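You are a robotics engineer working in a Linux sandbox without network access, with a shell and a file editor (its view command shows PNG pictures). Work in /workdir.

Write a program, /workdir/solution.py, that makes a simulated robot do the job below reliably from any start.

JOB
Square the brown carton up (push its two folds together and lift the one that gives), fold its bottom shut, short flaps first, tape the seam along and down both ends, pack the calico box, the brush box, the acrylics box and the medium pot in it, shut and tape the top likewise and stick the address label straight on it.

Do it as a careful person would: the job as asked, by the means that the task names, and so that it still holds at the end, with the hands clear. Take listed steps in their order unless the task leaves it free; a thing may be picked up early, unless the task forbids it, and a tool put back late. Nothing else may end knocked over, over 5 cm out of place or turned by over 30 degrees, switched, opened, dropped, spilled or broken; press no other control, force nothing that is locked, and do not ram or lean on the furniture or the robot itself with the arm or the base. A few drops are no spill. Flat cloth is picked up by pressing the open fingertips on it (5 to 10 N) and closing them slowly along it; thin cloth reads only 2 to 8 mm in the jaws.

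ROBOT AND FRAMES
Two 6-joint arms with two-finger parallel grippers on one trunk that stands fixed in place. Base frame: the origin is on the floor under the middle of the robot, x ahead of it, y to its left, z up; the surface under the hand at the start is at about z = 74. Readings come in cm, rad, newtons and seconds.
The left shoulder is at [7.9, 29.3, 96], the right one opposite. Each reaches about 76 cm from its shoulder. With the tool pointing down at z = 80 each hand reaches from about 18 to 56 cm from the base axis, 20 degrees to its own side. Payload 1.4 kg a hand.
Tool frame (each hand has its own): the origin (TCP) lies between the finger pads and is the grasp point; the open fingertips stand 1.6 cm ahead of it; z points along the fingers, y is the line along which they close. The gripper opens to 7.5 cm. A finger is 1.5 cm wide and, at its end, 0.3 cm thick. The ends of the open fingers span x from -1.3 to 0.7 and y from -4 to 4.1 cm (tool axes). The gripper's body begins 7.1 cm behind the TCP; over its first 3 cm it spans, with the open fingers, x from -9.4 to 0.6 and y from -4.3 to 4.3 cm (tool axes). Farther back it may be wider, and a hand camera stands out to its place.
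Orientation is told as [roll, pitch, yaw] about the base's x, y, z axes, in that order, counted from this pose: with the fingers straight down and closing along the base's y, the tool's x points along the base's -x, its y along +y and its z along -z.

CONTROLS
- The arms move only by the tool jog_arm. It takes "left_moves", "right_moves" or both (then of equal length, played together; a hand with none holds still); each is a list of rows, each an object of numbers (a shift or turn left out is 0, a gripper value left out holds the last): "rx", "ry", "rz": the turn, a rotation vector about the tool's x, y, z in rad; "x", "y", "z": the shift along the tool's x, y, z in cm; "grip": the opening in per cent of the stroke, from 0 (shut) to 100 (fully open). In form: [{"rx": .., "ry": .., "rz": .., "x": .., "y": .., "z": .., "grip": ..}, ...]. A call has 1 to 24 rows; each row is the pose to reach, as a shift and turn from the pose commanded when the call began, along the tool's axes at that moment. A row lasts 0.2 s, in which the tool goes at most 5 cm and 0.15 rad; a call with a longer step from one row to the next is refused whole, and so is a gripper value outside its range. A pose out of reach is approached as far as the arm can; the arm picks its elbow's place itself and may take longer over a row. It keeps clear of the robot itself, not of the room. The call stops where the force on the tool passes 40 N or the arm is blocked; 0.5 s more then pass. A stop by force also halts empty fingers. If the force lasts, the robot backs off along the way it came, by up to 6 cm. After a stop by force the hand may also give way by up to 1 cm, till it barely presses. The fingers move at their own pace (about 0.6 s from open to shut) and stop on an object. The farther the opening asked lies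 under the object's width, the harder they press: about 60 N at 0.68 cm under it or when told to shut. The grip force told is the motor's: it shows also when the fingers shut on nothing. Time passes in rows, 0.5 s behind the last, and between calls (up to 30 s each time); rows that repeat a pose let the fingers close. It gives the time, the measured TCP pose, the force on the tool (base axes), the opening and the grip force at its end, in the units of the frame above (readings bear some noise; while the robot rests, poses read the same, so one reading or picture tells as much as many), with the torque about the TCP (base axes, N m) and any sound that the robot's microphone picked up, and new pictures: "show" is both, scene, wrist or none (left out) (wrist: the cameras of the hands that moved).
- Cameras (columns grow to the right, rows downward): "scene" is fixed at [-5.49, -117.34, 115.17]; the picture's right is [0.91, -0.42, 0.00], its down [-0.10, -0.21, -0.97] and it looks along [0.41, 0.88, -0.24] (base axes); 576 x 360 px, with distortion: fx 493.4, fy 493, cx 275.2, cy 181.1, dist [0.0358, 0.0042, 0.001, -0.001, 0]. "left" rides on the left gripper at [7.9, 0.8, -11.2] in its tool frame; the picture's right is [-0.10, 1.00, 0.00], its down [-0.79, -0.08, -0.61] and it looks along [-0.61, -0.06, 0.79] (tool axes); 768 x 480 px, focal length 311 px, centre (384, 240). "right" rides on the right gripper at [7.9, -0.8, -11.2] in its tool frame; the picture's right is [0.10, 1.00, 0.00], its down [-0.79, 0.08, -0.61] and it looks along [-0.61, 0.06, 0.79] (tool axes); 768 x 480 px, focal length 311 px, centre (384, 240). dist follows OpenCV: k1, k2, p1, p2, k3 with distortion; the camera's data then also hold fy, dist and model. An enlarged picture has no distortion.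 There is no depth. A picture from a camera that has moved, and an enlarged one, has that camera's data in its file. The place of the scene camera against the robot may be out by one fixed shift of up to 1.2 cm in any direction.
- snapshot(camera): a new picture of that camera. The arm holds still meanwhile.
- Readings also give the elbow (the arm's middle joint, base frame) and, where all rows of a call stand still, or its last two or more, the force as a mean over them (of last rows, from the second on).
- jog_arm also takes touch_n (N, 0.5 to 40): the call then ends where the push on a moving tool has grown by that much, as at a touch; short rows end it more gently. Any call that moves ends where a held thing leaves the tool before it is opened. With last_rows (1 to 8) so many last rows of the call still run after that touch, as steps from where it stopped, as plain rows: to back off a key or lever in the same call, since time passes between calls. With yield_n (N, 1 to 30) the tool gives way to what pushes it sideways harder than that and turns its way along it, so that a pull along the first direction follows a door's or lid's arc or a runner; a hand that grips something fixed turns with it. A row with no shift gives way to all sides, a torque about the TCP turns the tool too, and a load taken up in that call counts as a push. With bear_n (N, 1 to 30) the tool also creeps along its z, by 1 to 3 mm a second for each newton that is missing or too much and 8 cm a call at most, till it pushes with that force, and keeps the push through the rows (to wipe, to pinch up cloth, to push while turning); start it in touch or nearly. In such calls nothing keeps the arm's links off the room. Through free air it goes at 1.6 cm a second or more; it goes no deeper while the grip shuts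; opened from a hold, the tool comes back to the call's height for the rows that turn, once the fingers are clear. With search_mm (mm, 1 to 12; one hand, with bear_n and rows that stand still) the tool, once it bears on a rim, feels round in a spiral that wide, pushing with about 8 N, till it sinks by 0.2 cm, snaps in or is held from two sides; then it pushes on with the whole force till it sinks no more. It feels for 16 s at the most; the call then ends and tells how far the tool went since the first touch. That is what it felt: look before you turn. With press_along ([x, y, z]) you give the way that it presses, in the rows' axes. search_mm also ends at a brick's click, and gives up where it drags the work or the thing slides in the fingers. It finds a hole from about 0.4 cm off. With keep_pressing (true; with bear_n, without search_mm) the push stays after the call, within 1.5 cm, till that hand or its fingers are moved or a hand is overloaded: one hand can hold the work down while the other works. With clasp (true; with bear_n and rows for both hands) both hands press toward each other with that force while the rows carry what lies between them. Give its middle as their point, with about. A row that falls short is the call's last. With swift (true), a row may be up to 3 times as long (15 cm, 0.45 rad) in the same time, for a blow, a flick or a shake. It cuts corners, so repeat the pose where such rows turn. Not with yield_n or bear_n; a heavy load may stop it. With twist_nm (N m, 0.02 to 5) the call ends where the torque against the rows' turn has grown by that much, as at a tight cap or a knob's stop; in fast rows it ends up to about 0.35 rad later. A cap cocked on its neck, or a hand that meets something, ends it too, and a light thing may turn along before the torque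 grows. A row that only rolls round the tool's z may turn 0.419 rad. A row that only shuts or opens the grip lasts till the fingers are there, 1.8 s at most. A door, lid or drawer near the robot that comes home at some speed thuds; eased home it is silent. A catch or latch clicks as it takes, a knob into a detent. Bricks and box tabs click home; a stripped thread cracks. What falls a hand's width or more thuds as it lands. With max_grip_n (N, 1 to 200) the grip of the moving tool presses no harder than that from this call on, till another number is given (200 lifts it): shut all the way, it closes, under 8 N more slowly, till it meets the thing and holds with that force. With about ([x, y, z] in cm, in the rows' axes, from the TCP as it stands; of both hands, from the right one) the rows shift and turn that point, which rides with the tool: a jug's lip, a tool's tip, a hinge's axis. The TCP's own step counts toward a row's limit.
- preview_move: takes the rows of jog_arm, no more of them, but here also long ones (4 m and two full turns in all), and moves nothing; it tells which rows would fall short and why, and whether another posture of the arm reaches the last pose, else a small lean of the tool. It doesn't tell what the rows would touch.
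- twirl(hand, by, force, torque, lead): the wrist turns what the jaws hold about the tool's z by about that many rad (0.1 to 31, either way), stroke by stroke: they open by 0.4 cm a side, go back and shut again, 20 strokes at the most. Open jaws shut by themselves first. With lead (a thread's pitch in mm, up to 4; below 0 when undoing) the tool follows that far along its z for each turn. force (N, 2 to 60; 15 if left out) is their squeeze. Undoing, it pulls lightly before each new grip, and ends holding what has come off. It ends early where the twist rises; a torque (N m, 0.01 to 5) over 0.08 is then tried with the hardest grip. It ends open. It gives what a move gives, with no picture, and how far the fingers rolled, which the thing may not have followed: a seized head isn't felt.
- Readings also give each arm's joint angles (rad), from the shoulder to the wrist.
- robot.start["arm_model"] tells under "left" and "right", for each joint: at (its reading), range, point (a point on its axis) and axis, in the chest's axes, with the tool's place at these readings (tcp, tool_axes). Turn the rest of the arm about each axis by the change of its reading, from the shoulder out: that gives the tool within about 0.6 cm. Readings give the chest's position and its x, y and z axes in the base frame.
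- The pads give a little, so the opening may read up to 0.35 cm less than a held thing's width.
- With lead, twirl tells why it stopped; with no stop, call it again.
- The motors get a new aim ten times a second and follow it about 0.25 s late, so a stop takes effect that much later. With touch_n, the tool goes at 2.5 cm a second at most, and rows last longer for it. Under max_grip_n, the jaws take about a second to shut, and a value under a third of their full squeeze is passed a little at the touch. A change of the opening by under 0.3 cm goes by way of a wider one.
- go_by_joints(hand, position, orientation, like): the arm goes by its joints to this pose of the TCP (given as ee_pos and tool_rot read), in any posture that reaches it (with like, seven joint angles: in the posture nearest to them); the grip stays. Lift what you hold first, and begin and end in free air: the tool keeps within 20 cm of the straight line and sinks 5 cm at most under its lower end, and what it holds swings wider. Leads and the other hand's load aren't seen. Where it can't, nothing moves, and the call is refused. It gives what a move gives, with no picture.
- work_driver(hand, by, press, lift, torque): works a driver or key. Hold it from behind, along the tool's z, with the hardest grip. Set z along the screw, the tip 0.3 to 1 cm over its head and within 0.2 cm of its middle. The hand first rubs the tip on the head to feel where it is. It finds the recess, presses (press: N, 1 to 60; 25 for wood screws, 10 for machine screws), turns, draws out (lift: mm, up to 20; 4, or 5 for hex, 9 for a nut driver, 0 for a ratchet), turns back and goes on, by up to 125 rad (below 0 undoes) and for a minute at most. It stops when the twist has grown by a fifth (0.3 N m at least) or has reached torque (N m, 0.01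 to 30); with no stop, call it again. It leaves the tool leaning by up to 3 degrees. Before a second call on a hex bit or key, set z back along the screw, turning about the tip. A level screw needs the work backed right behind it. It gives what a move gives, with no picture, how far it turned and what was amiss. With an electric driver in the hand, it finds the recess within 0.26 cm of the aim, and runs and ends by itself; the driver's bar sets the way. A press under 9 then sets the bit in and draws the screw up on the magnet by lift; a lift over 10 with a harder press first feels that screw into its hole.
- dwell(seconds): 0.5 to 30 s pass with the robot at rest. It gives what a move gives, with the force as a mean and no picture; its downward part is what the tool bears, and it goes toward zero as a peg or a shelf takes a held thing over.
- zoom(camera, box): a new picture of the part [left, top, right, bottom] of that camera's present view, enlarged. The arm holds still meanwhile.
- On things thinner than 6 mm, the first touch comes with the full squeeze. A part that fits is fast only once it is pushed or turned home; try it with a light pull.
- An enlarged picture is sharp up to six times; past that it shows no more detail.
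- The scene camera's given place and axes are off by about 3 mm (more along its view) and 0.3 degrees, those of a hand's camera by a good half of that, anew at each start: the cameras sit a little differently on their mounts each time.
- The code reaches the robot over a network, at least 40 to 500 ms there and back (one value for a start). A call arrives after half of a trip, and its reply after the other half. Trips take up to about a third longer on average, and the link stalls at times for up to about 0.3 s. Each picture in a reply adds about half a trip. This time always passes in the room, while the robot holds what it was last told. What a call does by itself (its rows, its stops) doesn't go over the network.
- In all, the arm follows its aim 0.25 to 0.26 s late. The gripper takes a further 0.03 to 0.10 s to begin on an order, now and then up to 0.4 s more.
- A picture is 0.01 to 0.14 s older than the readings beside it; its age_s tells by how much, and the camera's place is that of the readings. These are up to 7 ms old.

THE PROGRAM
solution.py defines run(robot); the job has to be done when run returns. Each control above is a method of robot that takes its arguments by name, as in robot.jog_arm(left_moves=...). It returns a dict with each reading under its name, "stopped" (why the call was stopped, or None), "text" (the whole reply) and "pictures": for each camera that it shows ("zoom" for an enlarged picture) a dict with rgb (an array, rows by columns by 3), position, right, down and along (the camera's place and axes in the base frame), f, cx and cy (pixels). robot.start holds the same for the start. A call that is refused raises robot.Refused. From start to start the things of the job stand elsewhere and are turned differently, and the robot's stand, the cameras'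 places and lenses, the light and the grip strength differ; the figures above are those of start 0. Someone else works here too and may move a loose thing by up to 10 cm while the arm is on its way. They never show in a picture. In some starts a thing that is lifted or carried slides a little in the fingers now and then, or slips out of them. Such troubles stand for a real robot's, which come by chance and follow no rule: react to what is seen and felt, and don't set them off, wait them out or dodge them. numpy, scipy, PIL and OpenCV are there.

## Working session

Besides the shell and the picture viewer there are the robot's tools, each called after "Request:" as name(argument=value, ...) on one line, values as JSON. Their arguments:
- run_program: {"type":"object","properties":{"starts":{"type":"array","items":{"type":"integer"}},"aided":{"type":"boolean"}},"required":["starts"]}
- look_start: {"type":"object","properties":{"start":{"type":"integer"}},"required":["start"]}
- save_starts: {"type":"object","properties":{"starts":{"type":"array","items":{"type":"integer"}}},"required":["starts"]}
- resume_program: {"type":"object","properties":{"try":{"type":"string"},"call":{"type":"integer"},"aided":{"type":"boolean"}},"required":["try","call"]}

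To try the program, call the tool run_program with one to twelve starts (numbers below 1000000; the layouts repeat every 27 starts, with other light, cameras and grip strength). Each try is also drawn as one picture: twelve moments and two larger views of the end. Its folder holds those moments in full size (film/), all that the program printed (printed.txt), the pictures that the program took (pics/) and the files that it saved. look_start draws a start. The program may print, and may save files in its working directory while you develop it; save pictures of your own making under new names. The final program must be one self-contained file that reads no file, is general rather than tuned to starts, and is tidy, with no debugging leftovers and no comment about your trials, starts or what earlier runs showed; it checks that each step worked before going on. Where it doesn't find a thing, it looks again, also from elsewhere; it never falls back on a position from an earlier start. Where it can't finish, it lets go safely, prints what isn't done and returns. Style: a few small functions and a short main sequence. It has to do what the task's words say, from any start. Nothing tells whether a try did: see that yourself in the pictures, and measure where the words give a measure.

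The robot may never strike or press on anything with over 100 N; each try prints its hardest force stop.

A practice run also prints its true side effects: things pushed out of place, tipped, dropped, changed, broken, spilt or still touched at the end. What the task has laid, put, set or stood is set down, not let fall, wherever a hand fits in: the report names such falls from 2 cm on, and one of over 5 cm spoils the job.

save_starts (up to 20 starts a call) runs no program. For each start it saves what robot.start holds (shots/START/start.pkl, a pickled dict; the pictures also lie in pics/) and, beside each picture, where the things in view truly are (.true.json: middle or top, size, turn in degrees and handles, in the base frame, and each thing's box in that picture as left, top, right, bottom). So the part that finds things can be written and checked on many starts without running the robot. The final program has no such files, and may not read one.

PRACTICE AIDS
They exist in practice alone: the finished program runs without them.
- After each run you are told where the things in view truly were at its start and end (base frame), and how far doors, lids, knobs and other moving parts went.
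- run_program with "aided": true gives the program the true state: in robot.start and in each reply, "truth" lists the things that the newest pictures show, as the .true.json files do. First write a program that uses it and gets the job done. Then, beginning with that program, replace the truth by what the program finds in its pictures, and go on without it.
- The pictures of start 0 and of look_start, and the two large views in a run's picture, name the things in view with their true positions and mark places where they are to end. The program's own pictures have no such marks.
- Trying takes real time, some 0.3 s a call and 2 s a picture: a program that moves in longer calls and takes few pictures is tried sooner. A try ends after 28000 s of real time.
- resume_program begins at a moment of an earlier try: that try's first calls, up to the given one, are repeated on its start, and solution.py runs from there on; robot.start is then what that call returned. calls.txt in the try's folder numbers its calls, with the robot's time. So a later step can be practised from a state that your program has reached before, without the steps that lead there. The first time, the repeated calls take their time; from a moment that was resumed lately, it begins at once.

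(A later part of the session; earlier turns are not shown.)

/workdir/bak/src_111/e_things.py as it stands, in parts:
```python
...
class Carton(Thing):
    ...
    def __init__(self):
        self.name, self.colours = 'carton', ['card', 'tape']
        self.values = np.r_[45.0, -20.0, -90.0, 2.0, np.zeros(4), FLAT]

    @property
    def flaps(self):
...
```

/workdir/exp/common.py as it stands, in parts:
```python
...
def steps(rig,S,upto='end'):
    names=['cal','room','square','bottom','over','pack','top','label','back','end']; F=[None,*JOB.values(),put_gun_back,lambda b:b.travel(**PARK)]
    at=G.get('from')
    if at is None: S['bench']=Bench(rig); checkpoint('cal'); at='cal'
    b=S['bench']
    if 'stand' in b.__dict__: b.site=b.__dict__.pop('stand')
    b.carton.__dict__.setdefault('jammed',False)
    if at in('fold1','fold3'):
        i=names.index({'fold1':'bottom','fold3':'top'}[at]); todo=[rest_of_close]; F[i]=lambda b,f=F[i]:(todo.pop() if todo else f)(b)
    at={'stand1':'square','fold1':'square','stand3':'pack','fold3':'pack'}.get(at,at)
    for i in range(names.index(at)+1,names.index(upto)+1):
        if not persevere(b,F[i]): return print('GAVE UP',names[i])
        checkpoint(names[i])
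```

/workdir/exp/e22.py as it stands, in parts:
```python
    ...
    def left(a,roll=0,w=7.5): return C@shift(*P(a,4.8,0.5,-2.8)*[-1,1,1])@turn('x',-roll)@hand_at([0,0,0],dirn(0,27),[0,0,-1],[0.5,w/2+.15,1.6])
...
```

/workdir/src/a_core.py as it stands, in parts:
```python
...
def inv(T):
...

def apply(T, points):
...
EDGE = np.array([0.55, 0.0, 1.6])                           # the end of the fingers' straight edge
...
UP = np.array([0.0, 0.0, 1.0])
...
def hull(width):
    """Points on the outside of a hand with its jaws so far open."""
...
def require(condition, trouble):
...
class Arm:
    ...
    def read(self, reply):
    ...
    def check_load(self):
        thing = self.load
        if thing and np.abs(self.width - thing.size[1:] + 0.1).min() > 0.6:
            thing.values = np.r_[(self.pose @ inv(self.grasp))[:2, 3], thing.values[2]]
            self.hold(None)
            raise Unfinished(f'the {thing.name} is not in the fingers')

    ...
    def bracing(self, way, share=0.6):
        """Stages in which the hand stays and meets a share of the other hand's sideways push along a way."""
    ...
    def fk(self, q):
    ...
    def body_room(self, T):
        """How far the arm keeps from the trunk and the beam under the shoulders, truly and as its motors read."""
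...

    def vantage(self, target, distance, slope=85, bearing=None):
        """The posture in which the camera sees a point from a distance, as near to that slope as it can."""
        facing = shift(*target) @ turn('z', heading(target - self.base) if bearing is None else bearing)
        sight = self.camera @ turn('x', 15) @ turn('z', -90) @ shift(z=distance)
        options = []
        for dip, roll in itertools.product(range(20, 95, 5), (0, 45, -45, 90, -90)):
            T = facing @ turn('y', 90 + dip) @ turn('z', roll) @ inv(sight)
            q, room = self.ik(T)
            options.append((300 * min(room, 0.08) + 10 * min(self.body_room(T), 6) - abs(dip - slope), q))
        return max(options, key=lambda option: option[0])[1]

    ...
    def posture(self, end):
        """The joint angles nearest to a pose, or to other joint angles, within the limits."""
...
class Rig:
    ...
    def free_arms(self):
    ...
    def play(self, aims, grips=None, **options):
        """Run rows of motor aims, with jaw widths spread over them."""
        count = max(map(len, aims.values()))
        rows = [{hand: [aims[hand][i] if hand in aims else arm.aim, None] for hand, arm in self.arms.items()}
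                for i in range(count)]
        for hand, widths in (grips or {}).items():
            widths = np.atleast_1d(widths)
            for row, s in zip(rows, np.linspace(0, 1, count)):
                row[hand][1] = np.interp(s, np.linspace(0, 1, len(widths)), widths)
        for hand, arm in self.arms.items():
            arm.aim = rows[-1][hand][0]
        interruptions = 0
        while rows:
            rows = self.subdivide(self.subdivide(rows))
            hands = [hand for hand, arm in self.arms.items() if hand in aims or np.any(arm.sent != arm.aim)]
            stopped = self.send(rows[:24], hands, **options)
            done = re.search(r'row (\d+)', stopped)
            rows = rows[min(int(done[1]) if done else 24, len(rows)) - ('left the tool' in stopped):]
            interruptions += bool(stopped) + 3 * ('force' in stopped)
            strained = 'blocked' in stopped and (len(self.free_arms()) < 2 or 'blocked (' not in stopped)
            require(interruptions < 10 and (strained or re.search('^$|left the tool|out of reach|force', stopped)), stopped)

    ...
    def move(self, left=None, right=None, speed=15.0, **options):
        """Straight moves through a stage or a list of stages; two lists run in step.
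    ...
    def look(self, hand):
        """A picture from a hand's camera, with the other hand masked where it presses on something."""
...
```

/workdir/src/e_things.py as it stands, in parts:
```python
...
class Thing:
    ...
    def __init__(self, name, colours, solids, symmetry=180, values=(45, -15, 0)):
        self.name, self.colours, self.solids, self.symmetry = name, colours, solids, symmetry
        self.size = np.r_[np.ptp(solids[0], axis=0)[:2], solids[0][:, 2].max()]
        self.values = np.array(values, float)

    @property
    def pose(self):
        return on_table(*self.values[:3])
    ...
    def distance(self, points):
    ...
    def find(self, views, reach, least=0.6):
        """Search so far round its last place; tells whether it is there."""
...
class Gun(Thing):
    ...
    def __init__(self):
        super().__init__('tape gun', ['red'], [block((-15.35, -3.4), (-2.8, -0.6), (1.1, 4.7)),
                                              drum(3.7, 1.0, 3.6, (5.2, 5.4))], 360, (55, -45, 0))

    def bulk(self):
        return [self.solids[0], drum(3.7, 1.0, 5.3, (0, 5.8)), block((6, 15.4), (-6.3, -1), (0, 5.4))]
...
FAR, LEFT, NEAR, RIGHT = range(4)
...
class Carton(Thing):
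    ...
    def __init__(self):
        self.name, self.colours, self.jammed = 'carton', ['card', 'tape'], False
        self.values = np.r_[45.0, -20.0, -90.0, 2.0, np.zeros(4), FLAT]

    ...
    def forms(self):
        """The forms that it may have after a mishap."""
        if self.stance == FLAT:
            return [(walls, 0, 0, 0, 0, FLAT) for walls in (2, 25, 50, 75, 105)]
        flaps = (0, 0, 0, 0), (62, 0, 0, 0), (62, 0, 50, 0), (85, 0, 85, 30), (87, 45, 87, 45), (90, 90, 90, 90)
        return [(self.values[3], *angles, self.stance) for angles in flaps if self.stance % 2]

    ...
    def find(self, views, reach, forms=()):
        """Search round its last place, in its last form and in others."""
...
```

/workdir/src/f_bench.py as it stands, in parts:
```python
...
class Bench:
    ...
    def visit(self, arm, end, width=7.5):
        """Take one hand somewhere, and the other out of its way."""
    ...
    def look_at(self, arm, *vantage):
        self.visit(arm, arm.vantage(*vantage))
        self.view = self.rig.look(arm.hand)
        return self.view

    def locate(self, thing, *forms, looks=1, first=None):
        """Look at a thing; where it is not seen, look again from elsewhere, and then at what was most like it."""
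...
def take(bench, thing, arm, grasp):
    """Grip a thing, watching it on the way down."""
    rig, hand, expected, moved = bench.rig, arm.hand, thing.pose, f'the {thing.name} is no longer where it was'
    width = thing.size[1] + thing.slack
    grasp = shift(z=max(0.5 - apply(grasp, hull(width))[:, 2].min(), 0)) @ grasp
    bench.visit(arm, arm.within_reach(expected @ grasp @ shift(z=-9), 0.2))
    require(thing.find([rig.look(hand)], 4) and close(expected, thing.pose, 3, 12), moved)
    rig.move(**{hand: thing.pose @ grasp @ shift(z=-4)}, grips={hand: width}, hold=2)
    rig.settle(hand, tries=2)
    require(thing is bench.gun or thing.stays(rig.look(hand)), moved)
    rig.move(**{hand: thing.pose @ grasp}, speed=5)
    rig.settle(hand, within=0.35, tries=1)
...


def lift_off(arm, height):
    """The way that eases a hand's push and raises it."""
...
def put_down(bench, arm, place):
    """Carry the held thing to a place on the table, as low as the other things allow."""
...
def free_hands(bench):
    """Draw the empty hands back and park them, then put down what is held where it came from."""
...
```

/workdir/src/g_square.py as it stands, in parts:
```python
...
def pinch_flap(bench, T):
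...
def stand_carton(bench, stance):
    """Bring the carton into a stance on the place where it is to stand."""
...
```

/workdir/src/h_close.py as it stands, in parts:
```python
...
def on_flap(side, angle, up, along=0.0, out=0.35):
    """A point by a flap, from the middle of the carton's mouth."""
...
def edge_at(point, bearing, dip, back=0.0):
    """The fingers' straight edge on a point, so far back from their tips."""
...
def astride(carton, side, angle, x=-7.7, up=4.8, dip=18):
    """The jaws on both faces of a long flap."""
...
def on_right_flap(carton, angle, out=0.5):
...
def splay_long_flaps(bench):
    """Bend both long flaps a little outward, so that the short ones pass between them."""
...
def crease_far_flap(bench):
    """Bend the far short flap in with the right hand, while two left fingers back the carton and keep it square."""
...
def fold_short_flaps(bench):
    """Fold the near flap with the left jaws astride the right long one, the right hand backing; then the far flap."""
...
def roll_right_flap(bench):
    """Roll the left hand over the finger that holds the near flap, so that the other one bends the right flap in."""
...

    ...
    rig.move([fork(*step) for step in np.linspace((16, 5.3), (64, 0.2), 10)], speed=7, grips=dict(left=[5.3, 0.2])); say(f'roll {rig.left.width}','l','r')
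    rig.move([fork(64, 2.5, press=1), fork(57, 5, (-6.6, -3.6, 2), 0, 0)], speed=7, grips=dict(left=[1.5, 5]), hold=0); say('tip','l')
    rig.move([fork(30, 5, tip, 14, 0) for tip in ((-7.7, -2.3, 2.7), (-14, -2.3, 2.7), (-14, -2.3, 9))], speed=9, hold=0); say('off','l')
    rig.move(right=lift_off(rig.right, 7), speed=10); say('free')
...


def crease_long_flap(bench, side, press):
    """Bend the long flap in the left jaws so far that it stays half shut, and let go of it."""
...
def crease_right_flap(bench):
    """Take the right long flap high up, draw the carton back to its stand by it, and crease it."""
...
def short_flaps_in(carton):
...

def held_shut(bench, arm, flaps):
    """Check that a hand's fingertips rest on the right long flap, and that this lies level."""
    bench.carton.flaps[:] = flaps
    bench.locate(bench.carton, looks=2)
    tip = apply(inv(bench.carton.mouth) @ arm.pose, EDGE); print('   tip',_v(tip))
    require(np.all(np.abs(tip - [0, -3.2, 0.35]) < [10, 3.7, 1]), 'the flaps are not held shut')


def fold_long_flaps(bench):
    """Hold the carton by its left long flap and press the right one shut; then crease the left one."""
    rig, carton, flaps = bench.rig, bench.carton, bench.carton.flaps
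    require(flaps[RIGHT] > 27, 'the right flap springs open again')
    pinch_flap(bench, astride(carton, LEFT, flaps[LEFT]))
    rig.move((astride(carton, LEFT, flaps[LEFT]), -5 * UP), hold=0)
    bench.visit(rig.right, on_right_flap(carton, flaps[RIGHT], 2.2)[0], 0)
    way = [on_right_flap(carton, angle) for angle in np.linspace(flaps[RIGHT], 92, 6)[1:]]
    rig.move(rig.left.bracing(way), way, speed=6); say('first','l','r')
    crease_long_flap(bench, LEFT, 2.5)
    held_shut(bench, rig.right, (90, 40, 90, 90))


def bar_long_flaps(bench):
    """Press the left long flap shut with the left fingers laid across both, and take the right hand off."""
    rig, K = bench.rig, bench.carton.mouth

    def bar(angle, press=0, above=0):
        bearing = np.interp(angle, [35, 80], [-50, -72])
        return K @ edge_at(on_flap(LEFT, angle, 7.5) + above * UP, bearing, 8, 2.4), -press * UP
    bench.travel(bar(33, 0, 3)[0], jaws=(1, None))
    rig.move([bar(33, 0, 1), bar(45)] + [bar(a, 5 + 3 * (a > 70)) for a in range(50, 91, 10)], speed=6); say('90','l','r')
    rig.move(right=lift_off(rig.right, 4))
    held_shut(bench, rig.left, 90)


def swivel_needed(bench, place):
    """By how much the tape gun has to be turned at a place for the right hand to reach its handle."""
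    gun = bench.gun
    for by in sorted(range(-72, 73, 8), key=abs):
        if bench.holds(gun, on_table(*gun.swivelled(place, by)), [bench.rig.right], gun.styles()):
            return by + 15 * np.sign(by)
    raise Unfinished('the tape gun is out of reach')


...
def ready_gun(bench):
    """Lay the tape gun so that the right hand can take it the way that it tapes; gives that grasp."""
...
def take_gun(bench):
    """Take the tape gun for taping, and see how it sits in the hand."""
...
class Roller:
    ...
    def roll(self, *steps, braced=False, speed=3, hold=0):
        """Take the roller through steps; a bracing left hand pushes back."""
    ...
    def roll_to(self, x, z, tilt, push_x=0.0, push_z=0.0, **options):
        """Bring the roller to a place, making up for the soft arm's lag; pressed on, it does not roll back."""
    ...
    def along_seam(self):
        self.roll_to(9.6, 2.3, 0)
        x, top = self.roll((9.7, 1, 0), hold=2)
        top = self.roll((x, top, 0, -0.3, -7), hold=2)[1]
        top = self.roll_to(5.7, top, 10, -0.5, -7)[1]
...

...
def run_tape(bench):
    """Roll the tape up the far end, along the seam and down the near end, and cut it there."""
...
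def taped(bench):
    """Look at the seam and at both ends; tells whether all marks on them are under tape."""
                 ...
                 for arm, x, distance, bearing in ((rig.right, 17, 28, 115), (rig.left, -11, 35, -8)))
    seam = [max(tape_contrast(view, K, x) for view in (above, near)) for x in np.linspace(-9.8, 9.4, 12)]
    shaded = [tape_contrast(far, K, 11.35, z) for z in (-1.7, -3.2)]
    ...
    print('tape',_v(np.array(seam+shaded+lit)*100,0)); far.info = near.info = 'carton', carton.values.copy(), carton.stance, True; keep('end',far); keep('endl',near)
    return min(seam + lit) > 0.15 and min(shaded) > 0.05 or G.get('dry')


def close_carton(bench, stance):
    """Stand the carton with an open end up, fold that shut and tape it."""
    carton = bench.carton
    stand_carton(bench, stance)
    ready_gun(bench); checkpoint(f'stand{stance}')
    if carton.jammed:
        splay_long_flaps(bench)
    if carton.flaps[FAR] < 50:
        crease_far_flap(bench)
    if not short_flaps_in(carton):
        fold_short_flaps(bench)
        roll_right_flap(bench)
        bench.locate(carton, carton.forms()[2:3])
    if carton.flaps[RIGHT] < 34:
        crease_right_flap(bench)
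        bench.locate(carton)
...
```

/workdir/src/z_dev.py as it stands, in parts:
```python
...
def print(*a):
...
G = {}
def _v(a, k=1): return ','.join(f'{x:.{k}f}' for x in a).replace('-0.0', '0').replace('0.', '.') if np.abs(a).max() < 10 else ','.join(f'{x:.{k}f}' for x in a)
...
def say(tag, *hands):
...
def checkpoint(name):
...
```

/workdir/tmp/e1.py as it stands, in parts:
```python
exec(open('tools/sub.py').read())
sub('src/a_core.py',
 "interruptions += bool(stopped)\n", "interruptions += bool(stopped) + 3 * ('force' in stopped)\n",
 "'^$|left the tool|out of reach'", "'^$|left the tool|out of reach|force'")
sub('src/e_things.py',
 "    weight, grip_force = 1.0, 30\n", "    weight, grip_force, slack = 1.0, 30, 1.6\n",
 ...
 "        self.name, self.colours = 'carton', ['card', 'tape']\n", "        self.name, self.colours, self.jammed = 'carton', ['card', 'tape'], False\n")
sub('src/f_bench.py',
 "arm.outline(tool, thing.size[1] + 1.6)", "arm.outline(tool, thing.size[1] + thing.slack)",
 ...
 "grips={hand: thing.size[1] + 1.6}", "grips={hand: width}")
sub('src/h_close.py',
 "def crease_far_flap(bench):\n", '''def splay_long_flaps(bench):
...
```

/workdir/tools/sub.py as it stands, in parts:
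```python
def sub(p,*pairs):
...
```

```bash
cd /workdir && cat > tmp/e2.py <<'E'
exec(open('tools/sub.py').read())
sub('src/a_core.py',
 "np.abs(self.width - thing.size[1:] + 0.1).min() > 0.6", "np.abs(self.width - thing.widths).min() > 0.6",
 "    def vantage(self, target, distance, slope=85, bearing=None):\n", "    def vantage(self, target, distance, slope=85, bearing=None, obstacles=()):\n",
 "            options.append((300 * min(room, 0.08) + 10 * min(self.body_room(T), 6) - abs(dip - slope), q))\n",
 "            hand = apply(self.fk(self.posture(q)), hull(7.5))\n            clear = min([2.5] + [thing.distance(hand) for thing in obstacles])\n"
 "            options.append((300 * min(room, 0.08) + 100 * clear + 10 * min(self.body_room(T), 6) - abs(dip - slope), q))\n",
 "            done = re.search(r'row (\\d+)', stopped)\n", "            done, short = re.search(r'row (\\d+)', stopped), re.search(r'short by (\\d+\\.?\\d*)', stopped)\n",
 "interruptions += bool(stopped) + 3 * ('force' in stopped)\n", "interruptions += min(float(short[1]) / 3, 1) if short else bool(stopped) + 3 * ('force' in stopped)\n")
sub('src/e_things.py',
 "        self.values = np.array(values, float)\n\n    @property\n    def pose", "        self.values, self.widths = np.array(values, float), self.size[1:] - 0.1\n\n    @property\n    def pose",
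 "360, (55, -45, 0))\n", "360, (55, -45, 0))\n        self.widths = 2.3\n",
 "self.name, self.colours, self.jammed = 'carton', ['card', 'tape'], False\n",
 "self.name, self.colours = 'carton', ['card', 'tape']\n        self.jammed = False   # whether a short flap has met a long one\n        self.creased = None   # the stance in which all four flaps have been bent in\n",
 "        flaps = (0, 0, 0, 0), (62, 0, 0, 0), (62, 0, 50, 0), (85, 0, 85, 30), (87, 45, 87, 45), (90, 90, 90, 90)\n",
 "        flaps = (0, 0, 0, 0), (62, 0, 0, 0), (62, 0, 50, 0), (85, 0, 85, 30), (87, 36, 87, 50)\n        if self.creased == self.stance:\n            flaps = (87, 48, 87, 52), (90, 90, 90, 90)\n")
sub('src/f_bench.py',
 "arm.vantage(*vantage))", "arm.vantage(*vantage, obstacles=self.things))",
 "thing.find([rig.look(hand)], 4) and", "thing.find([rig.look(hand)], 4, 0.45) and")
sub('src/h_close.py',
 "(-6.6, -3.6, 2)", "(-6.6, -2.7, 2)",
 "((-7.7, -2.3, 2.7), (-14, -2.3, 2.7), (-14, -2.3, 9))", "((-7.7, -1.4, 2.7), (-14, -1.4, 2.7), (-14, -1.4, 9))",
 ("def held_shut", "def swivel_needed"), '''def held_shut(bench, arm, flaps):
    """Check that a hand's fingertips rest on the right long flap, and that this lies level."""
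    carton = bench.carton
    carton.flaps[:] = flaps
    bench.locate(carton, looks=2)
    tip = apply(inv(carton.mouth) @ arm.pose, EDGE); print('   tip',_v(tip))
    require(np.all(np.abs(tip - [0, -3.2, 0.35]) < [10, 3.7, 1]) and carton.flaps[RIGHT] > 75, 'the flaps are not held shut')


def press_right_flap(bench, rest):
    """Press the right long flap shut against the left hand's hold on the carton."""
    rig, carton = bench.rig, bench.carton
    bench.visit(rig.right, on_right_flap(carton, rest, 2.2)[0], 0)
    way = [on_right_flap(carton, angle) for angle in np.linspace(rest, 92, 6)[1:]]
    rig.move(rig.left.bracing(way), way, speed=6); say('first','l','r')


def fold_long_flaps(bench):
    """Hold the carton by its left long flap and press the right one shut; then crease the left one."""
    rig, carton, flaps = bench.rig, bench.carton, bench.carton.flaps
    require(flaps[RIGHT] > 27, 'the right flap springs open again')
    pinch_flap(bench, astride(carton, LEFT, flaps[LEFT]))
    rig.move((astride(carton, LEFT, flaps[LEFT]), -5 * UP), hold=0)
    press_right_flap(bench, flaps[RIGHT])
    crease_long_flap(bench, LEFT, 2.5)
    carton.creased = carton.stance
    held_shut(bench, rig.right, (90, 40, 90, 90))


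def fold_flaps(bench):
    """Bend in those of the four flaps that are not bent in yet."""
    carton = bench.carton
    if carton.jammed:
        splay_long_flaps(bench)
    if carton.flaps[FAR] < 50:
        crease_far_flap(bench)
    if not short_flaps_in(carton):
        fold_short_flaps(bench)
        roll_right_flap(bench)
        bench.locate(carton, carton.forms()[2:3])
    if carton.flaps[RIGHT] < 34:
        crease_right_flap(bench)
        bench.locate(carton)
    fold_long_flaps(bench)


def bar_long_flaps(bench):
    """Press the left long flap shut with the left fingers laid across both, and take the right hand off."""
    rig, K = bench.rig, bench.carton.mouth

    def bar(angle, press=0, above=0):
        bearing = np.interp(angle, [35, 80], [-50, -72])
        return K @ edge_at(on_flap(LEFT, angle, 7.5) + above * UP, bearing, 8, 2.4), -press * UP
    bench.visit(rig.left, bar(33, 0, 3)[0], 1)
    rig.move([bar(33, 0, 1), bar(45), bar(52, 4)], speed=6, hold=0); say('52','l')
    if rig.right in rig.free_arms():
        press_right_flap(bench, 50)
    rig.move([bar(60, 5), bar(70, 5), bar(80, 8), bar(90, 8)], speed=6); say('90','l','r')
    rig.move(right=lift_off(rig.right, 4))
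    held_shut(bench, rig.left, 90)


''',
 "        self.roll_to(9.6, 2.3, 0)\n        x, top = self.roll((9.7, 1, 0), hold=2)\n", "        self.roll_to(8.9, 2.3, 0)\n        x, top = self.roll((9, 1, 0), hold=2)\n",
 "for view in (above, near))", "for view in (above, near, far))",
 "return min(seam + lit) > 0.15 and min(shaded) > 0.05", "return min(seam) > 0.33 and min(lit) > 0.15 and min(shaded) > 0.05",
 ("def close_carton", ""), '''def close_carton(bench, stance):
    """Stand the carton with an open end up, fold that shut and tape it."""
    creased = bench.carton.creased == stance
    if creased and taped(bench):
        return
    stand_carton(bench, stance)
    ready_gun(bench); checkpoint(f'stand{stance}')
    if not creased:
        fold_flaps(bench)
    bar_long_flaps(bench); checkpoint(f'fold{stance}')
    take_gun(bench)
    run_tape(bench)
    put_down(bench, bench.rig.right, bench.gun.values)
    require(taped(bench), 'the tape does not cover the seam and both ends')
''')
sub('exp/common.py', "    b.carton.__dict__.setdefault('jammed',False)\n",
 "    b.carton.__dict__.setdefault('jammed',False); b.carton.__dict__.setdefault('creased',{'fold1':1,'bottom':1,'fold3':3,'top':3,'label':3}.get(at))\n    for t in [b.gun]+b.goods: t.__dict__.setdefault('widths',2.3 if t is b.gun else t.size[1:]-.1)\n")
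E
python3 tmp/e2.py && cat tools/dry.py | head -60 | cut -c1-200; ./lg 114:117 176 192 110
```

```text
# dry run of solution.py with an ideal robot from saved survey views: python3 tools/dry.py [run dirs]
import sys,pickle,os,glob,re
os.environ['OPENBLAS_NUM_THREADS']='1'
import numpy as np,cv2
dirs=[os.path.abspath(d if '/' in d else sorted(glob.glob(f'/workdir/runs/*_start{d}/v/*_sv15.pkl'))[-1].split('/v/')[0]) for d in sys.argv[1:] or ['0']]
_d='/workdir/tmp/dry/'+'_'.join(sys.argv[1:]).replace('/','');os.makedirs(_d,exist_ok=True);os.chdir(_d)
for d in dirs:
    open('out.txt','w').close()
    g={'__name__':'sol'};exec(compile(open('/workdir/solution.py').read().replace('np.arange(-9.5, -15, -0.8)','np.arange(-9.9, -12.4, -0.8)'),'/workdir/solution.py','exec'),g)
    c=dict(g)
    for f in('body','clash'): exec(open(f'/workdir/tools/{f}.py').read(),c)
    G=g['G']; G['dry']=True; resumed=g['RESUME'] and len(sys.argv)==1
    ck=pickle.load(open(sorted(glob.glob(g['RESUME']))[0] if resumed else d+'/ck_cal.pkl','rb'))
    if not resumed: g['RESUME']=None
    def survey(rig):
        V=[]
        for f in sorted(glob.glob(d+'/v/*_sv*.pkl')):
            e=pickle.load(open(f,'rb')); v=g['View'].__new__(g['View']); v.__dict__.update(e); v.rgb=cv2.imdecode(e['rgb'],1); v.free=cv2.imdecode(e['free'],0); v.grey=rig.arms[v.hand].grey; V.append(
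        for h,a in rig.arms.items(): a.__dict__.update(ck['arms'][h])
        return V
    g['survey']=survey; g['checkpoint']=lambda n:None; g['keep']=g['shot']=lambda *a,**k:None
    _b={}
    def env():
        b=G['S'].get('bench'); B={}
        for th in b.things if b else []:
            if th.name=='carton':
                for i,s in enumerate(th.shape(th.values)): B[f'carton{i}']=(c['Cvx'](s),np.eye(4))
            else:
                for i,s in enumerate(th.bulk()):
                    k=th.name[:5]+str(i)
                    if k not in _b: _b[k]=c['Cvx'](s if k=='addre0' else np.r_[s,s*[1,1,0]])
                    B[k]=(_b[k],th.pose)
        return B
    class Fake:
        class Refused(Exception): pass
        def __init__(s):
            s.start=dict(ck['start']);s.start.pop('truth',None);s.a={h:g['Arm'](h,s.start) for h in g['HANDS']};s.q={h:ck['arms'][h]['sent'] for h in s.a};s.w={h:ck['arms'][h]['width'] for h in s.a};s
        def jog_arm(s,**k):
            r=dict(s.start,text='',stopped=None); Q={}; arms=G['rig'].arms
            for h,a in s.a.items():
                T=a.fk(s.q[h]);worst=9;A=arms[h];Q[h]=[]; w0=s.w[h]
                for m in k.get(h+'_moves',[]):
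                    s.q[h],room=a.ik(T@g['pose']([m['x'],m['y'],m['z']],g['matrix']([m['rx'],m['ry'],m['rz']])));s.w[h]=m.get('grip',s.w[h]/.075)*.075
                lag=A.lead*g['FRICTION']/(g['FRICTION']+g['PLAY'])+A.strain(A.goal)
                if h+'_moves' in k:
                    import inspect
                    T,P,X=A.chain(s.q[h]-lag); F=np.linalg.norm(np.linalg.solve(np.c_[np.cross(X,T[:3,3]-P),X],lag*g['STIFFNESS'])[:3]); e=g['gap'](T,A.fk(s.q[h]))[0]
                    if e-.38*F>3.9: g['print']('  ','>'.join(f[3] for f in inspect.stack()[5:9][::-1] if f[3] not in('run','experiment','<lambda>','steps','move','run_joints','persevere','close_carton
                r[h+'_joint angles']=list(np.insert(s.q[h]-lag-A.bias,2,0));r[h+'_gripper_width']=max(s.w[h],.3)
            s.t+=.2*max(len(k.get(h+'_moves',[])) for h in s.a)+.8; r['time']=s.t
            return r
        def snapshot(s,camera): return dict(pictures=ck['start']['pictures'])
        def zoom(s,camera,box): return dict(pictures={'zoom':ck['start']['pictures']['scene']})
        def dwell(s,seconds): s.t+=seconds; return s.jog_arm()
    rj=g['Rig'].run_joints
    def run_joints(rig,paths,grips=None,**k):
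        import inspect
        E=env(); W={}; moving=inspect.stack()[1][3]=="move"; n=max(map(len,paths.values())); o=[]
        for h,p in paths.items():
            q=np.array([s[0] for s in p])-rig.arms[h].offset; x=np.maximum(g['LIMITS'][:,0]-q,q-g['LIMITS'][:,1]).max(0)
[176] -9.6,1.8,42.0,-0.8,-7.5 r d.6,-.1,.0 F0,1,-9 | C0,.4 y0 <rip>
[177] -9.9,1.8,42.0,-0.8,-7.5 r d.7,-.3,0 F-0,1,-9 | C0,.4 y0
[178] -13.5,1.8,47.0 r d.1,-.6,-.8 F-1,-1,2 | C0,.6 y0
[180] brace l d-1.1,-1.3,.5 F-1,1,-11 | C0,.6 y0
[181] -13.8,-2.0,47.0,0.0,0.0 r d.1,-.5,-.8 F-0,0,0 | C0,.6 y0
[182] -13.9,-1.5,47.0,0.0,0.0 r d.1,-.6,-.8 F-0,0,-0 | C0,.6 y0
[183] -12.5,-2.2,47.0 r d-1.2,.4,-.5 F2,1,-1 | C0,.6 y0
[184] -13.7,-1.7,47.0,6.0,0.0 r d1.3,-1.3,-.4 F4,-1,1 | C1.2,.4 y3 <snap, rip>
[185] -12.4,-5.6,47.0,6.0,0.0 r d2.0,-1.9,-.5 F4,1,-0 | C3.3,.5 y7 <rip>
[187] -14.8,-5.0,28.0 r d-.4,-.9,-1.6 F-1,-2,2 | C3.3,.5 y7
[190] 24.0,4.0,10.0 r d.8,-1.3,-1.5 F-1,-1,2 | C3.3,.5 y7 W90 F 90 90 ? 90 <snap>
```

```bash
cd /workdir && cat > exp/refold.py <<'E'
def experiment(rig,S):
    if G['from'].startswith('fold'):
        b=S['bench']; b.carton.creased=b.carton.stance; free_hands(b); b.locate(b.carton,b.carton.forms(),looks=2); G['from']='stand'+G['from'][-1]
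    steps(rig,S,{'1':'bottom','3':'top'}[G['from'][-1]])
E
./go end && ./dryall 117 124 121 128 | cut -c1-150 && ./mk exp/refold.py 'runs/114_start1[12][17]/ck_[fs]*[13].pkl' nodry
```

```text
16:11:40
set_walls blockl n=3: 128: -0.9 F13, 117: 0.4 F13, 124: 1.0 F13
next_lift>lift_carton lC n=2: 128: -1.4 body-carton4, 117: -0.9 body-carton4
fold_flaps>roll_right_flap lC n=4: 117: 0.0 body-carton4, 121: 0.0 body-carton4, 124: 0.0 body-carton4
bar_long_flaps>visit>T LR n=4: 128: 1.7 tipA-body, 121: 1.9 tipA-body, 124: 1.9 tipA-body
close_carton>bar_long_flaps LR n=4: 117: 2.2 tipA-body, 121: 2.2 tipA-body, 124: 2.2 tipA-body
close_carton>bar_long_flaps lC n=4: 117: -0.2 body-carton4, 121: -0.2 body-carton4, 124: -0.2 body-carton4
roll_to>roll LR n=4: 117: 3.1 tipA-groller, 121: 3.1 tipA-groller, 124: 3.1 tipA-groller
run_tape>along_seam LR n=4: 117: 3.1 tipA-groller, 121: 3.1 tipA-groller, 124: 3.1 tipA-groller
down_near_end>roll rK n=4: 117: 2.0 motor-trunk, 121: 2.0 motor-trunk, 124: 2.0 motor-trunk
roll_to>roll rK n=4: 117: 1.7 motor-trunk, 121: 1.7 motor-trunk, 124: 1.7 motor-trunk
lean crease_long_flap left n=1: 117: -9 
brace blockl n=2: 128: -0.2 F19, 117: 0.9 F21
lean along_seam left n=3: 124: -13 , 121: -11 , 128: -9 
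carry>take lE n=2: 124: 0.1 finA-addre0, 121: 0.4 finB-addre1
lean brace left n=1: 124: -9 
next_lift>lift_carton lE n=1: 124: 0.3 finA-calic0
16:12:58
```

Request:
resume_program(try="114_start121", call=148, aided=true)

```text
start 121: the program ran to its end; ended at 1097 s after 284 calls; force stops 1, the hardest at 40 N; side effects: none; picture: runs/115_start121/film.png
truly, at the start (base frame, cm): brown carton middle [49.5, -22.4, 74.2], turned -78.0 degrees; calico box middle [43.4, -2.2, 75.8], turned 30.0 degrees; brown carton inside top [45.4, -23.3, 81.8], turned -78.0 degrees; brush box middle [39.3, 4.8, 75.0], turned 29.0 degrees; acrylics box middle [28.0, 14.3, 75.7], turned 6.0 degrees; medium pot middle [35.9, 23.1, 75.9], turned -129.0 degrees; address label middle [58.7, 9.2, 81.5], turned -65.0 degrees; used flat brush middle [21.6, 50.6, 84.6], turned -45.0 degrees; used round brush middle [20.6, 50.2, 84.1], turned -45.0 degrees; used filbert brush middle [21.7, 51.8, 83.6], turned -45.0 degrees; brown brush pot middle [19.8, 52.3, 80.2], turned -45.0 degrees; brown carton left bottom flap middle [40.7, -20.6, 74.8], turned to 0.0 degrees (shut 90.0, open 0.0); brown carton front bottom flap middle [41.1, -24.2, 74.2], turned to 0.0 degrees (shut 90.0, open 0.0); brown carton left wall middle [48.8, -19.0, 74.8], turned to 2.0 degrees (shut 90.0, open 0.0); brown carton back bottom flap middle [44.1, -38.8, 75.1], turned to 0.0 degrees (shut 90.0, open 0.0); brown carton left top flap middle [56.9, -17.3, 74.8], turned to 0.0 degrees (shut 90.0, open 0.0)
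truly, at the end (base frame, cm): brown carton middle [50.2, -22.7, 86.4], turned -23.0 degrees; calico box middle [45.7, 17.0, 75.8], turned 14.0 degrees; brown carton inside top [53.2, -15.6, 90.6], turned -23.0 degrees; brush box middle [39.3, 4.8, 75.0], turned 29.0 degrees; acrylics box middle [28.0, 14.3, 75.7], turned 6.0 degrees; medium pot middle [35.9, 23.1, 75.9], turned -129.0 degrees; address label middle [58.7, 9.2, 81.5], turned -65.0 degrees; used round brush middle [20.6, 50.2, 84.1], turned -45.0 degrees; used flat brush middle [21.6, 50.6, 84.6], turned -45.0 degrees; used filbert brush middle [21.7, 51.8, 83.6], turned -45.0 degrees; brown carton front bottom flap middle [51.3, -19.9, 93.6], turned to 52.0 degrees (shut 90.0, open 0.0); brown brush pot middle [19.8, 52.3, 80.2], turned -45.0 degrees; brown carton left bottom flap middle [46.4, -12.8, 91.0], turned to 87.3 degrees (shut 90.0, open 0.0); brown carton left wall middle [42.9, -11.2, 86.4], turned to 89.7 degrees (shut 90.0, open 0.0); brown carton front top flap middle [50.2, -22.6, 77.8], turned to 1.1 degrees (shut 90.0, open 0.0); brown carton right bottom flap middle [60.0, -18.5, 91.0], turned to 86.9 degrees (shut 90.0, open 0.0)
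truly, parts that move: brown carton left bottom flap turns from 90 (shut) to 0 (open) degrees: 0 at the start, 0 to 114 on the way, 87.3 at the end; brown carton front bottom flap turns from 90 (shut) to 0 (open) degrees: 0 at the start, 0 to 90.3 on the way, 52 at the end; brown carton left wall turns from 90 (shut) to 0 (open) degrees: 2 at the start, 2 to 135 on the way, 89.7 at the end; brown carton back bottom flap turns from 90 (shut) to 0 (open) degrees: 0 at the start, 0 to 88.5 on the way, 48 at the end; brown carton left top flap turns from 90 (shut) to 0 (open) degrees: 0 at the start, 0 to 0 on the way, -0 at the end; brown carton front top flap turns from 90 (shut) to 0 (open) degrees: 0 at the start, -0.1 to 7 on the way, 1.1 at the end; brown carton back wall turns from 90 (shut) to 0 (open) degrees: 178 at the start, 45 to 178 on the way, 90.3 at the end; brown carton right bottom flap turns from 90 (shut) to 0 (open) degrees: -0 at the start, -0 to 108.1 on the way, 86.9 at the end
```

```bash
cd /workdir && ./lg 115:121 0 999 125 | grep -v "^\[[0-9]*\] -\?[0-9.]*,-\?[0-9.]*," ; python3 tools/t_roll2.py '9.0,1.0' 0,2 runs/115_start121
```

```text
[156] find carton  s0.78 47.0,-12.8,-40.5,87.1 92,52,92,51 err -.2,.2,1.2,-1.1 88 F 88 51 88 53
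[158] find carton  s0.89 47.2,-12.6,-41.2,87.4 87,52,94,52 err 0,.3,.5,-.8 88 F 88 51 88 53
tape 39,52,30,31,53,41,41,24,40,37,36,56,1,1,2,1,2
[167] pinch 0.28 l d0,.3,.7 F0,-0,-1 | C6.4,1.4 y-3 W90 F 88 55 87 52
[171] dragged l d-.1,.2,.5 F6,-0,-5 | C6.3,1.8 y-1 W90 F 88 57 87 52
[175] find carton  s0.79 47.2,-15.2,-17.4,89.3 81,52,97,52 err 0,.4,.3,-.3 90 F 87 51 87 52
[178] pinch 0.28 l d-.1,1.0,.4 F1,-1,-2 | C5.9,1.9 y-1 W90 F 88 57 87 53
[182] dragged l d.0,.3,.4 F6,-1,-5 | C6.0,1.5 y-1 W90 F 88 55 87 52
[186] find carton  s0.79 49.6,-19.5,-35.8,89.1 82,52,94,50 err -.1,.5,.3,-.7 90 F 87 51 87 52
[189] pinch 0.28 l d-.1,0,.9 F1,0,-1 | C6.4,1.5 y-3 W90 F 88 56 87 52
[193] dragged l d.1,-.1,.4 F-1,-0,-4 | C7.2,1.7 y-3 W90 F 88 61 88 52
[197] find carton  s0.85 48.1,-13.9,-16.5,89.3 81,52,94,50 err -.1,.5,.2,-.3 90 F 87 51 87 52
[200] pinch 0.26 l d-.2,1.0,.4 F0,-1,-3 | C6.4,1.9 y-2 W90 F 88 57 87 53
[204] dragged l d.2,.3,.8 F2,-2,-3 | C6.6,1.0 y-2 W90 F 87 53 87 52
[208] find carton  s0.79 49.7,-19.8,-37.0,89.1 81,52,93,50 err 0,.4,.8,-.6 90 F 87 51 87 52
[212] pinch 0.0 l d.1,.1,.4 F-1,-0,-0 | C6.0,2.3 y-3 W90 F 87 51 87 52
Mishap: the long flap is not between the fingers.
   at [212] close_carton>stand_carton>drag_carton>pinch_flap
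[221] find carton  s0.80 55.5,-22.2,-37.9,87.6 88,50,91,51 err .0,-.3,1.1,-2.4 90 F 87 49 87 52
[224] find carton  s0.87 55.7,-22.1,-38.2,89.4 87,50,97,52 err .2,-.2,.8,-.6 90 F 87 49 87 52
tape 33,52,32,35,73,54,53,19,39,37,28,33,1,0,5,3,1
[233] pinch 0.29 l d.3,.5,.6 F-1,-1,1 | C3.2,.5 y-1 t89  W90 F 87 50 87 51
[235] dragged l d-.1,.2,.0 F-0,-0,-0 | C3.0,.4 y0
[239] find carton  s0.79 47.4,-17.7,-35.6,89.2 84,51,100,53 err .4,.1,.4,-.8 90 F 87 50 87 52
[242] pinch 0.0 l d.4,0,.7 F-1,-0,-1 | C6.0,1.9 y-2
Mishap: the long flap is not between the fingers.
   at [242] close_carton>stand_carton>drag_carton>pinch_flap
[250] find carton  s0.78 53.1,-20.1,-37.2,87.9 89,49,93,49 err -.1,-.2,.8,-2.1 90 F 87 48 87 51
[252] find carton  s0.84 53.6,-20.0,-37.5,89.7 82,49,96,50 err .3,-.1,.5,-.3 90 F 87 48 87 51
tape 39,49,28,32,68,69,67,24,36,33,33,33,1,1,3,2,0
[261] pinch 0.29 l d0,.1,.7 F0,-0,0 | C4.2,.5 y-1 W90 F 87 49 87 51
[265] dragged l d.0,.2,.5 F-1,-1,-1 | C4.3,.5 y-0
[269] find carton  s0.72 47.5,-18.5,-34.3,89.2 81,50,98,53 err .2,.0,.7,-.8 90 F 87 49 87 52
[272] pinch 0.25 l d.4,.3,1.2 F-0,-0,-1 | C5.9,1.8 y-3 W90 F 87 54 87 52
[276] dragged l d.2,-.1,.5 F-2,0,-2 | C5.6,2.2 y-2 W90 F 88 61 88 52
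[280] find carton  s0.75 47.2,-15.5,-27.5,88.9 86,52,100,54 err .4,-.1,.5,-1.1 90 F 87 51 87 52
[284] pinch 0.0 l d.3,-.3,1.2 F0,0,-1 | C5.8,1.8 y-1 W90 F 87 51 87 52
Mishap: the long flap is not between the fingers.
   at [284] close_carton>stand_carton>drag_carton>pinch_flap
[292] find carton  s0.84 53.2,-16.7,-28.8,87.9 91,50,92,52 err .0,-.2,.2,-2.1 90 F 87 50 87 52
[294] find carton  s0.75 53.7,-16.6,-29.0,89.3 81,51,98,52 err .6,-.1,0,-.7 90 F 87 50 87 52
tape 38,39,26,71,35,30,34,11,41,26,31,22,1,1,4,2,2
[303] pinch 0.28 l d.1,-.1,.9 F1,0,-1 | C4.8,.9 y-1 W90 F 87 52 87 52
[307] dragged l d.1,.4,.8 F-0,-2,-4 | C4.9,1.6 y0 W90 F 87 53 87 52
[311] find carton  s0.82 48.0,-18.4,-30.8,89.5 84,52,101,57 err .4,.0,.2,-.5 90 F 87 51 87 52
[315] pinch 0.25 l d.2,-.1,1.2 F0,0,-1 | C5.7,1.5 y-2 W90 F 87 54 87 52
[319] dragged l d.1,.1,.7 F2,1,-5 | C5.4,2.2 y-1 t91  W90 F 88 59 88 52
[323] find carton  s0.74 48.4,-17.6,-32.1,89.3 83,52,104,56 err .3,0,-.1,-.7 90 F 87 51 87 52
[326] pinch 0.0 l d.4,0,1.1 F-1,-0,-0 | C6.0,2.1 y-2 W90 F 87 51 87 52
Mishap: the long flap is not between the fingers.
   at [326] close_carton>stand_carton>drag_carton>pinch_flap
[334] find carton  s0.76 54.5,-19.3,-33.2,87.4 91,50,93,50 err 0,-.2,.8,-2.6 90 F 87 50 87 52
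[336] find carton  s0.80 54.9,-19.2,-33.6,89.3 90,51,98,51 err .3,0,.4,-.7 90 F 87 50 87 52
tape 39,44,30,37,51,46,43,17,43,39,38,20,2,1,1,1,2
[345] pinch 0.29 l d.2,.0,.8 F0,-0,1 | C5.2,.7 y-2 W90 F 87 51 87 51
[349] dragged l d.2,0,.8 F0,-0,-4 | C5.5,1.0 y-1 W90 F 87 53 87 51
[353] find carton  s0.80 49.1,-18.7,-34.5,88.9 87,52,100,53 err .3,.0,.5,-1.1 90 F 87 51 87 52
[356] pinch 0.0 l d.5,.0,1.1 F-1,-0,-0 | C5.9,2.1 y-2 W90 F 87 51 87 52
Mishap: the long flap is not between the fingers.
   at [356] close_carton>stand_carton>drag_carton>pinch_flap
[364] find carton  s0.78 55.1,-20.4,-35.6,87.8 90,48,92,49 err -.1,0,.4,-2.2 90 F 87 48 87 51
[366] find carton  s0.80 55.4,-20.6,-35.8,89.3 90,48,99,51 err .3,-.2,.2,-.7 90 F 87 48 87 51
tape 38,46,30,32,64,55,54,6,41,40,31,26,1,1,1,4,2
[375] pinch 0.29 l d.2,.2,.6 F-1,-0,0 | C4.4,.6 y-0 W90 F 87 49 87 51
[376] dragged l d.0,.0,.1 F0,0,-0 | C4.4,.5 y-0 W90 F 87 50 87 51
[380] find carton  s0.75 48.7,-18.3,-37.5,88.9 85,50,102,52 err .4,.0,.5,-1.1 90 F 87 50 87 52
[383] pinch 0.24 l d.5,.3,1.2 F-1,-0,-0 | C6.0,1.8 y-4 W90 F 87 54 87 52
[387] dragged l d.0,-.1,.5 F-1,-1,-2 | C5.9,2.4 y-1 W90 F 88 61 88 52
[391] find carton  s0.78 46.5,-15.4,-26.8,89.0 90,51,106,53 err .4,0,.2,-1.0 90 F 87 50 87 52
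[394] pinch 0.26 l d.1,0,1.1 F0,0,-1 | C5.6,1.7 y-1 W90 F 87 55 87 52
[398] dragged l d.2,-.3,.7 F2,-1,-3 | C5.6,1.9 y-1 W90 F 88 59 88 52
[402] find carton  s0.76 47.1,-17.0,-28.1,89.0 84,52,108,53 err .5,0,-.1,-1.0 90 F 87 51 87 52
[406] pinch 0.24 l d.2,-.1,1.1 F0,0,-1 | C5.9,1.7 y-3 W90 F 88 56 87 52
[410] dragged l d.2,.3,.6 F-1,-1,-2 | C5.6,3.1 y2 W90 F 88 61 88 52
[414] find carton  s0.79 47.0,-15.0,-21.5,89.1 84,51,111,52 err .4,.1,.5,-.9 90 F 87 50 87 52
[417] pinch 0.22 l d.2,.2,1.2 F-0,-0,-1 | C5.8,1.7 y-3 W90 F 88 56 87 52
[421] dragged l d.2,.2,.8 F-2,-2,-1 | C5.8,2.9 y2 W90 F 88 60 88 52
[425] find carton  s0.82 47.2,-15.1,-22.2,89.0 84,52,112,52 err .4,0,-.2,-1.0 90 F 87 51 87 52
[428] pinch 0.0 l d.2,-.3,.9 F0,0,-1 | C5.7,2.1 y-2 W90 F 87 51 87 52
Mishap: the long flap is not between the fingers.
   at [428] close_carton>stand_carton>drag_carton>pinch_flap
GAVE UP bottom
end 432 calls 1097 s real 487 cpu 44
```

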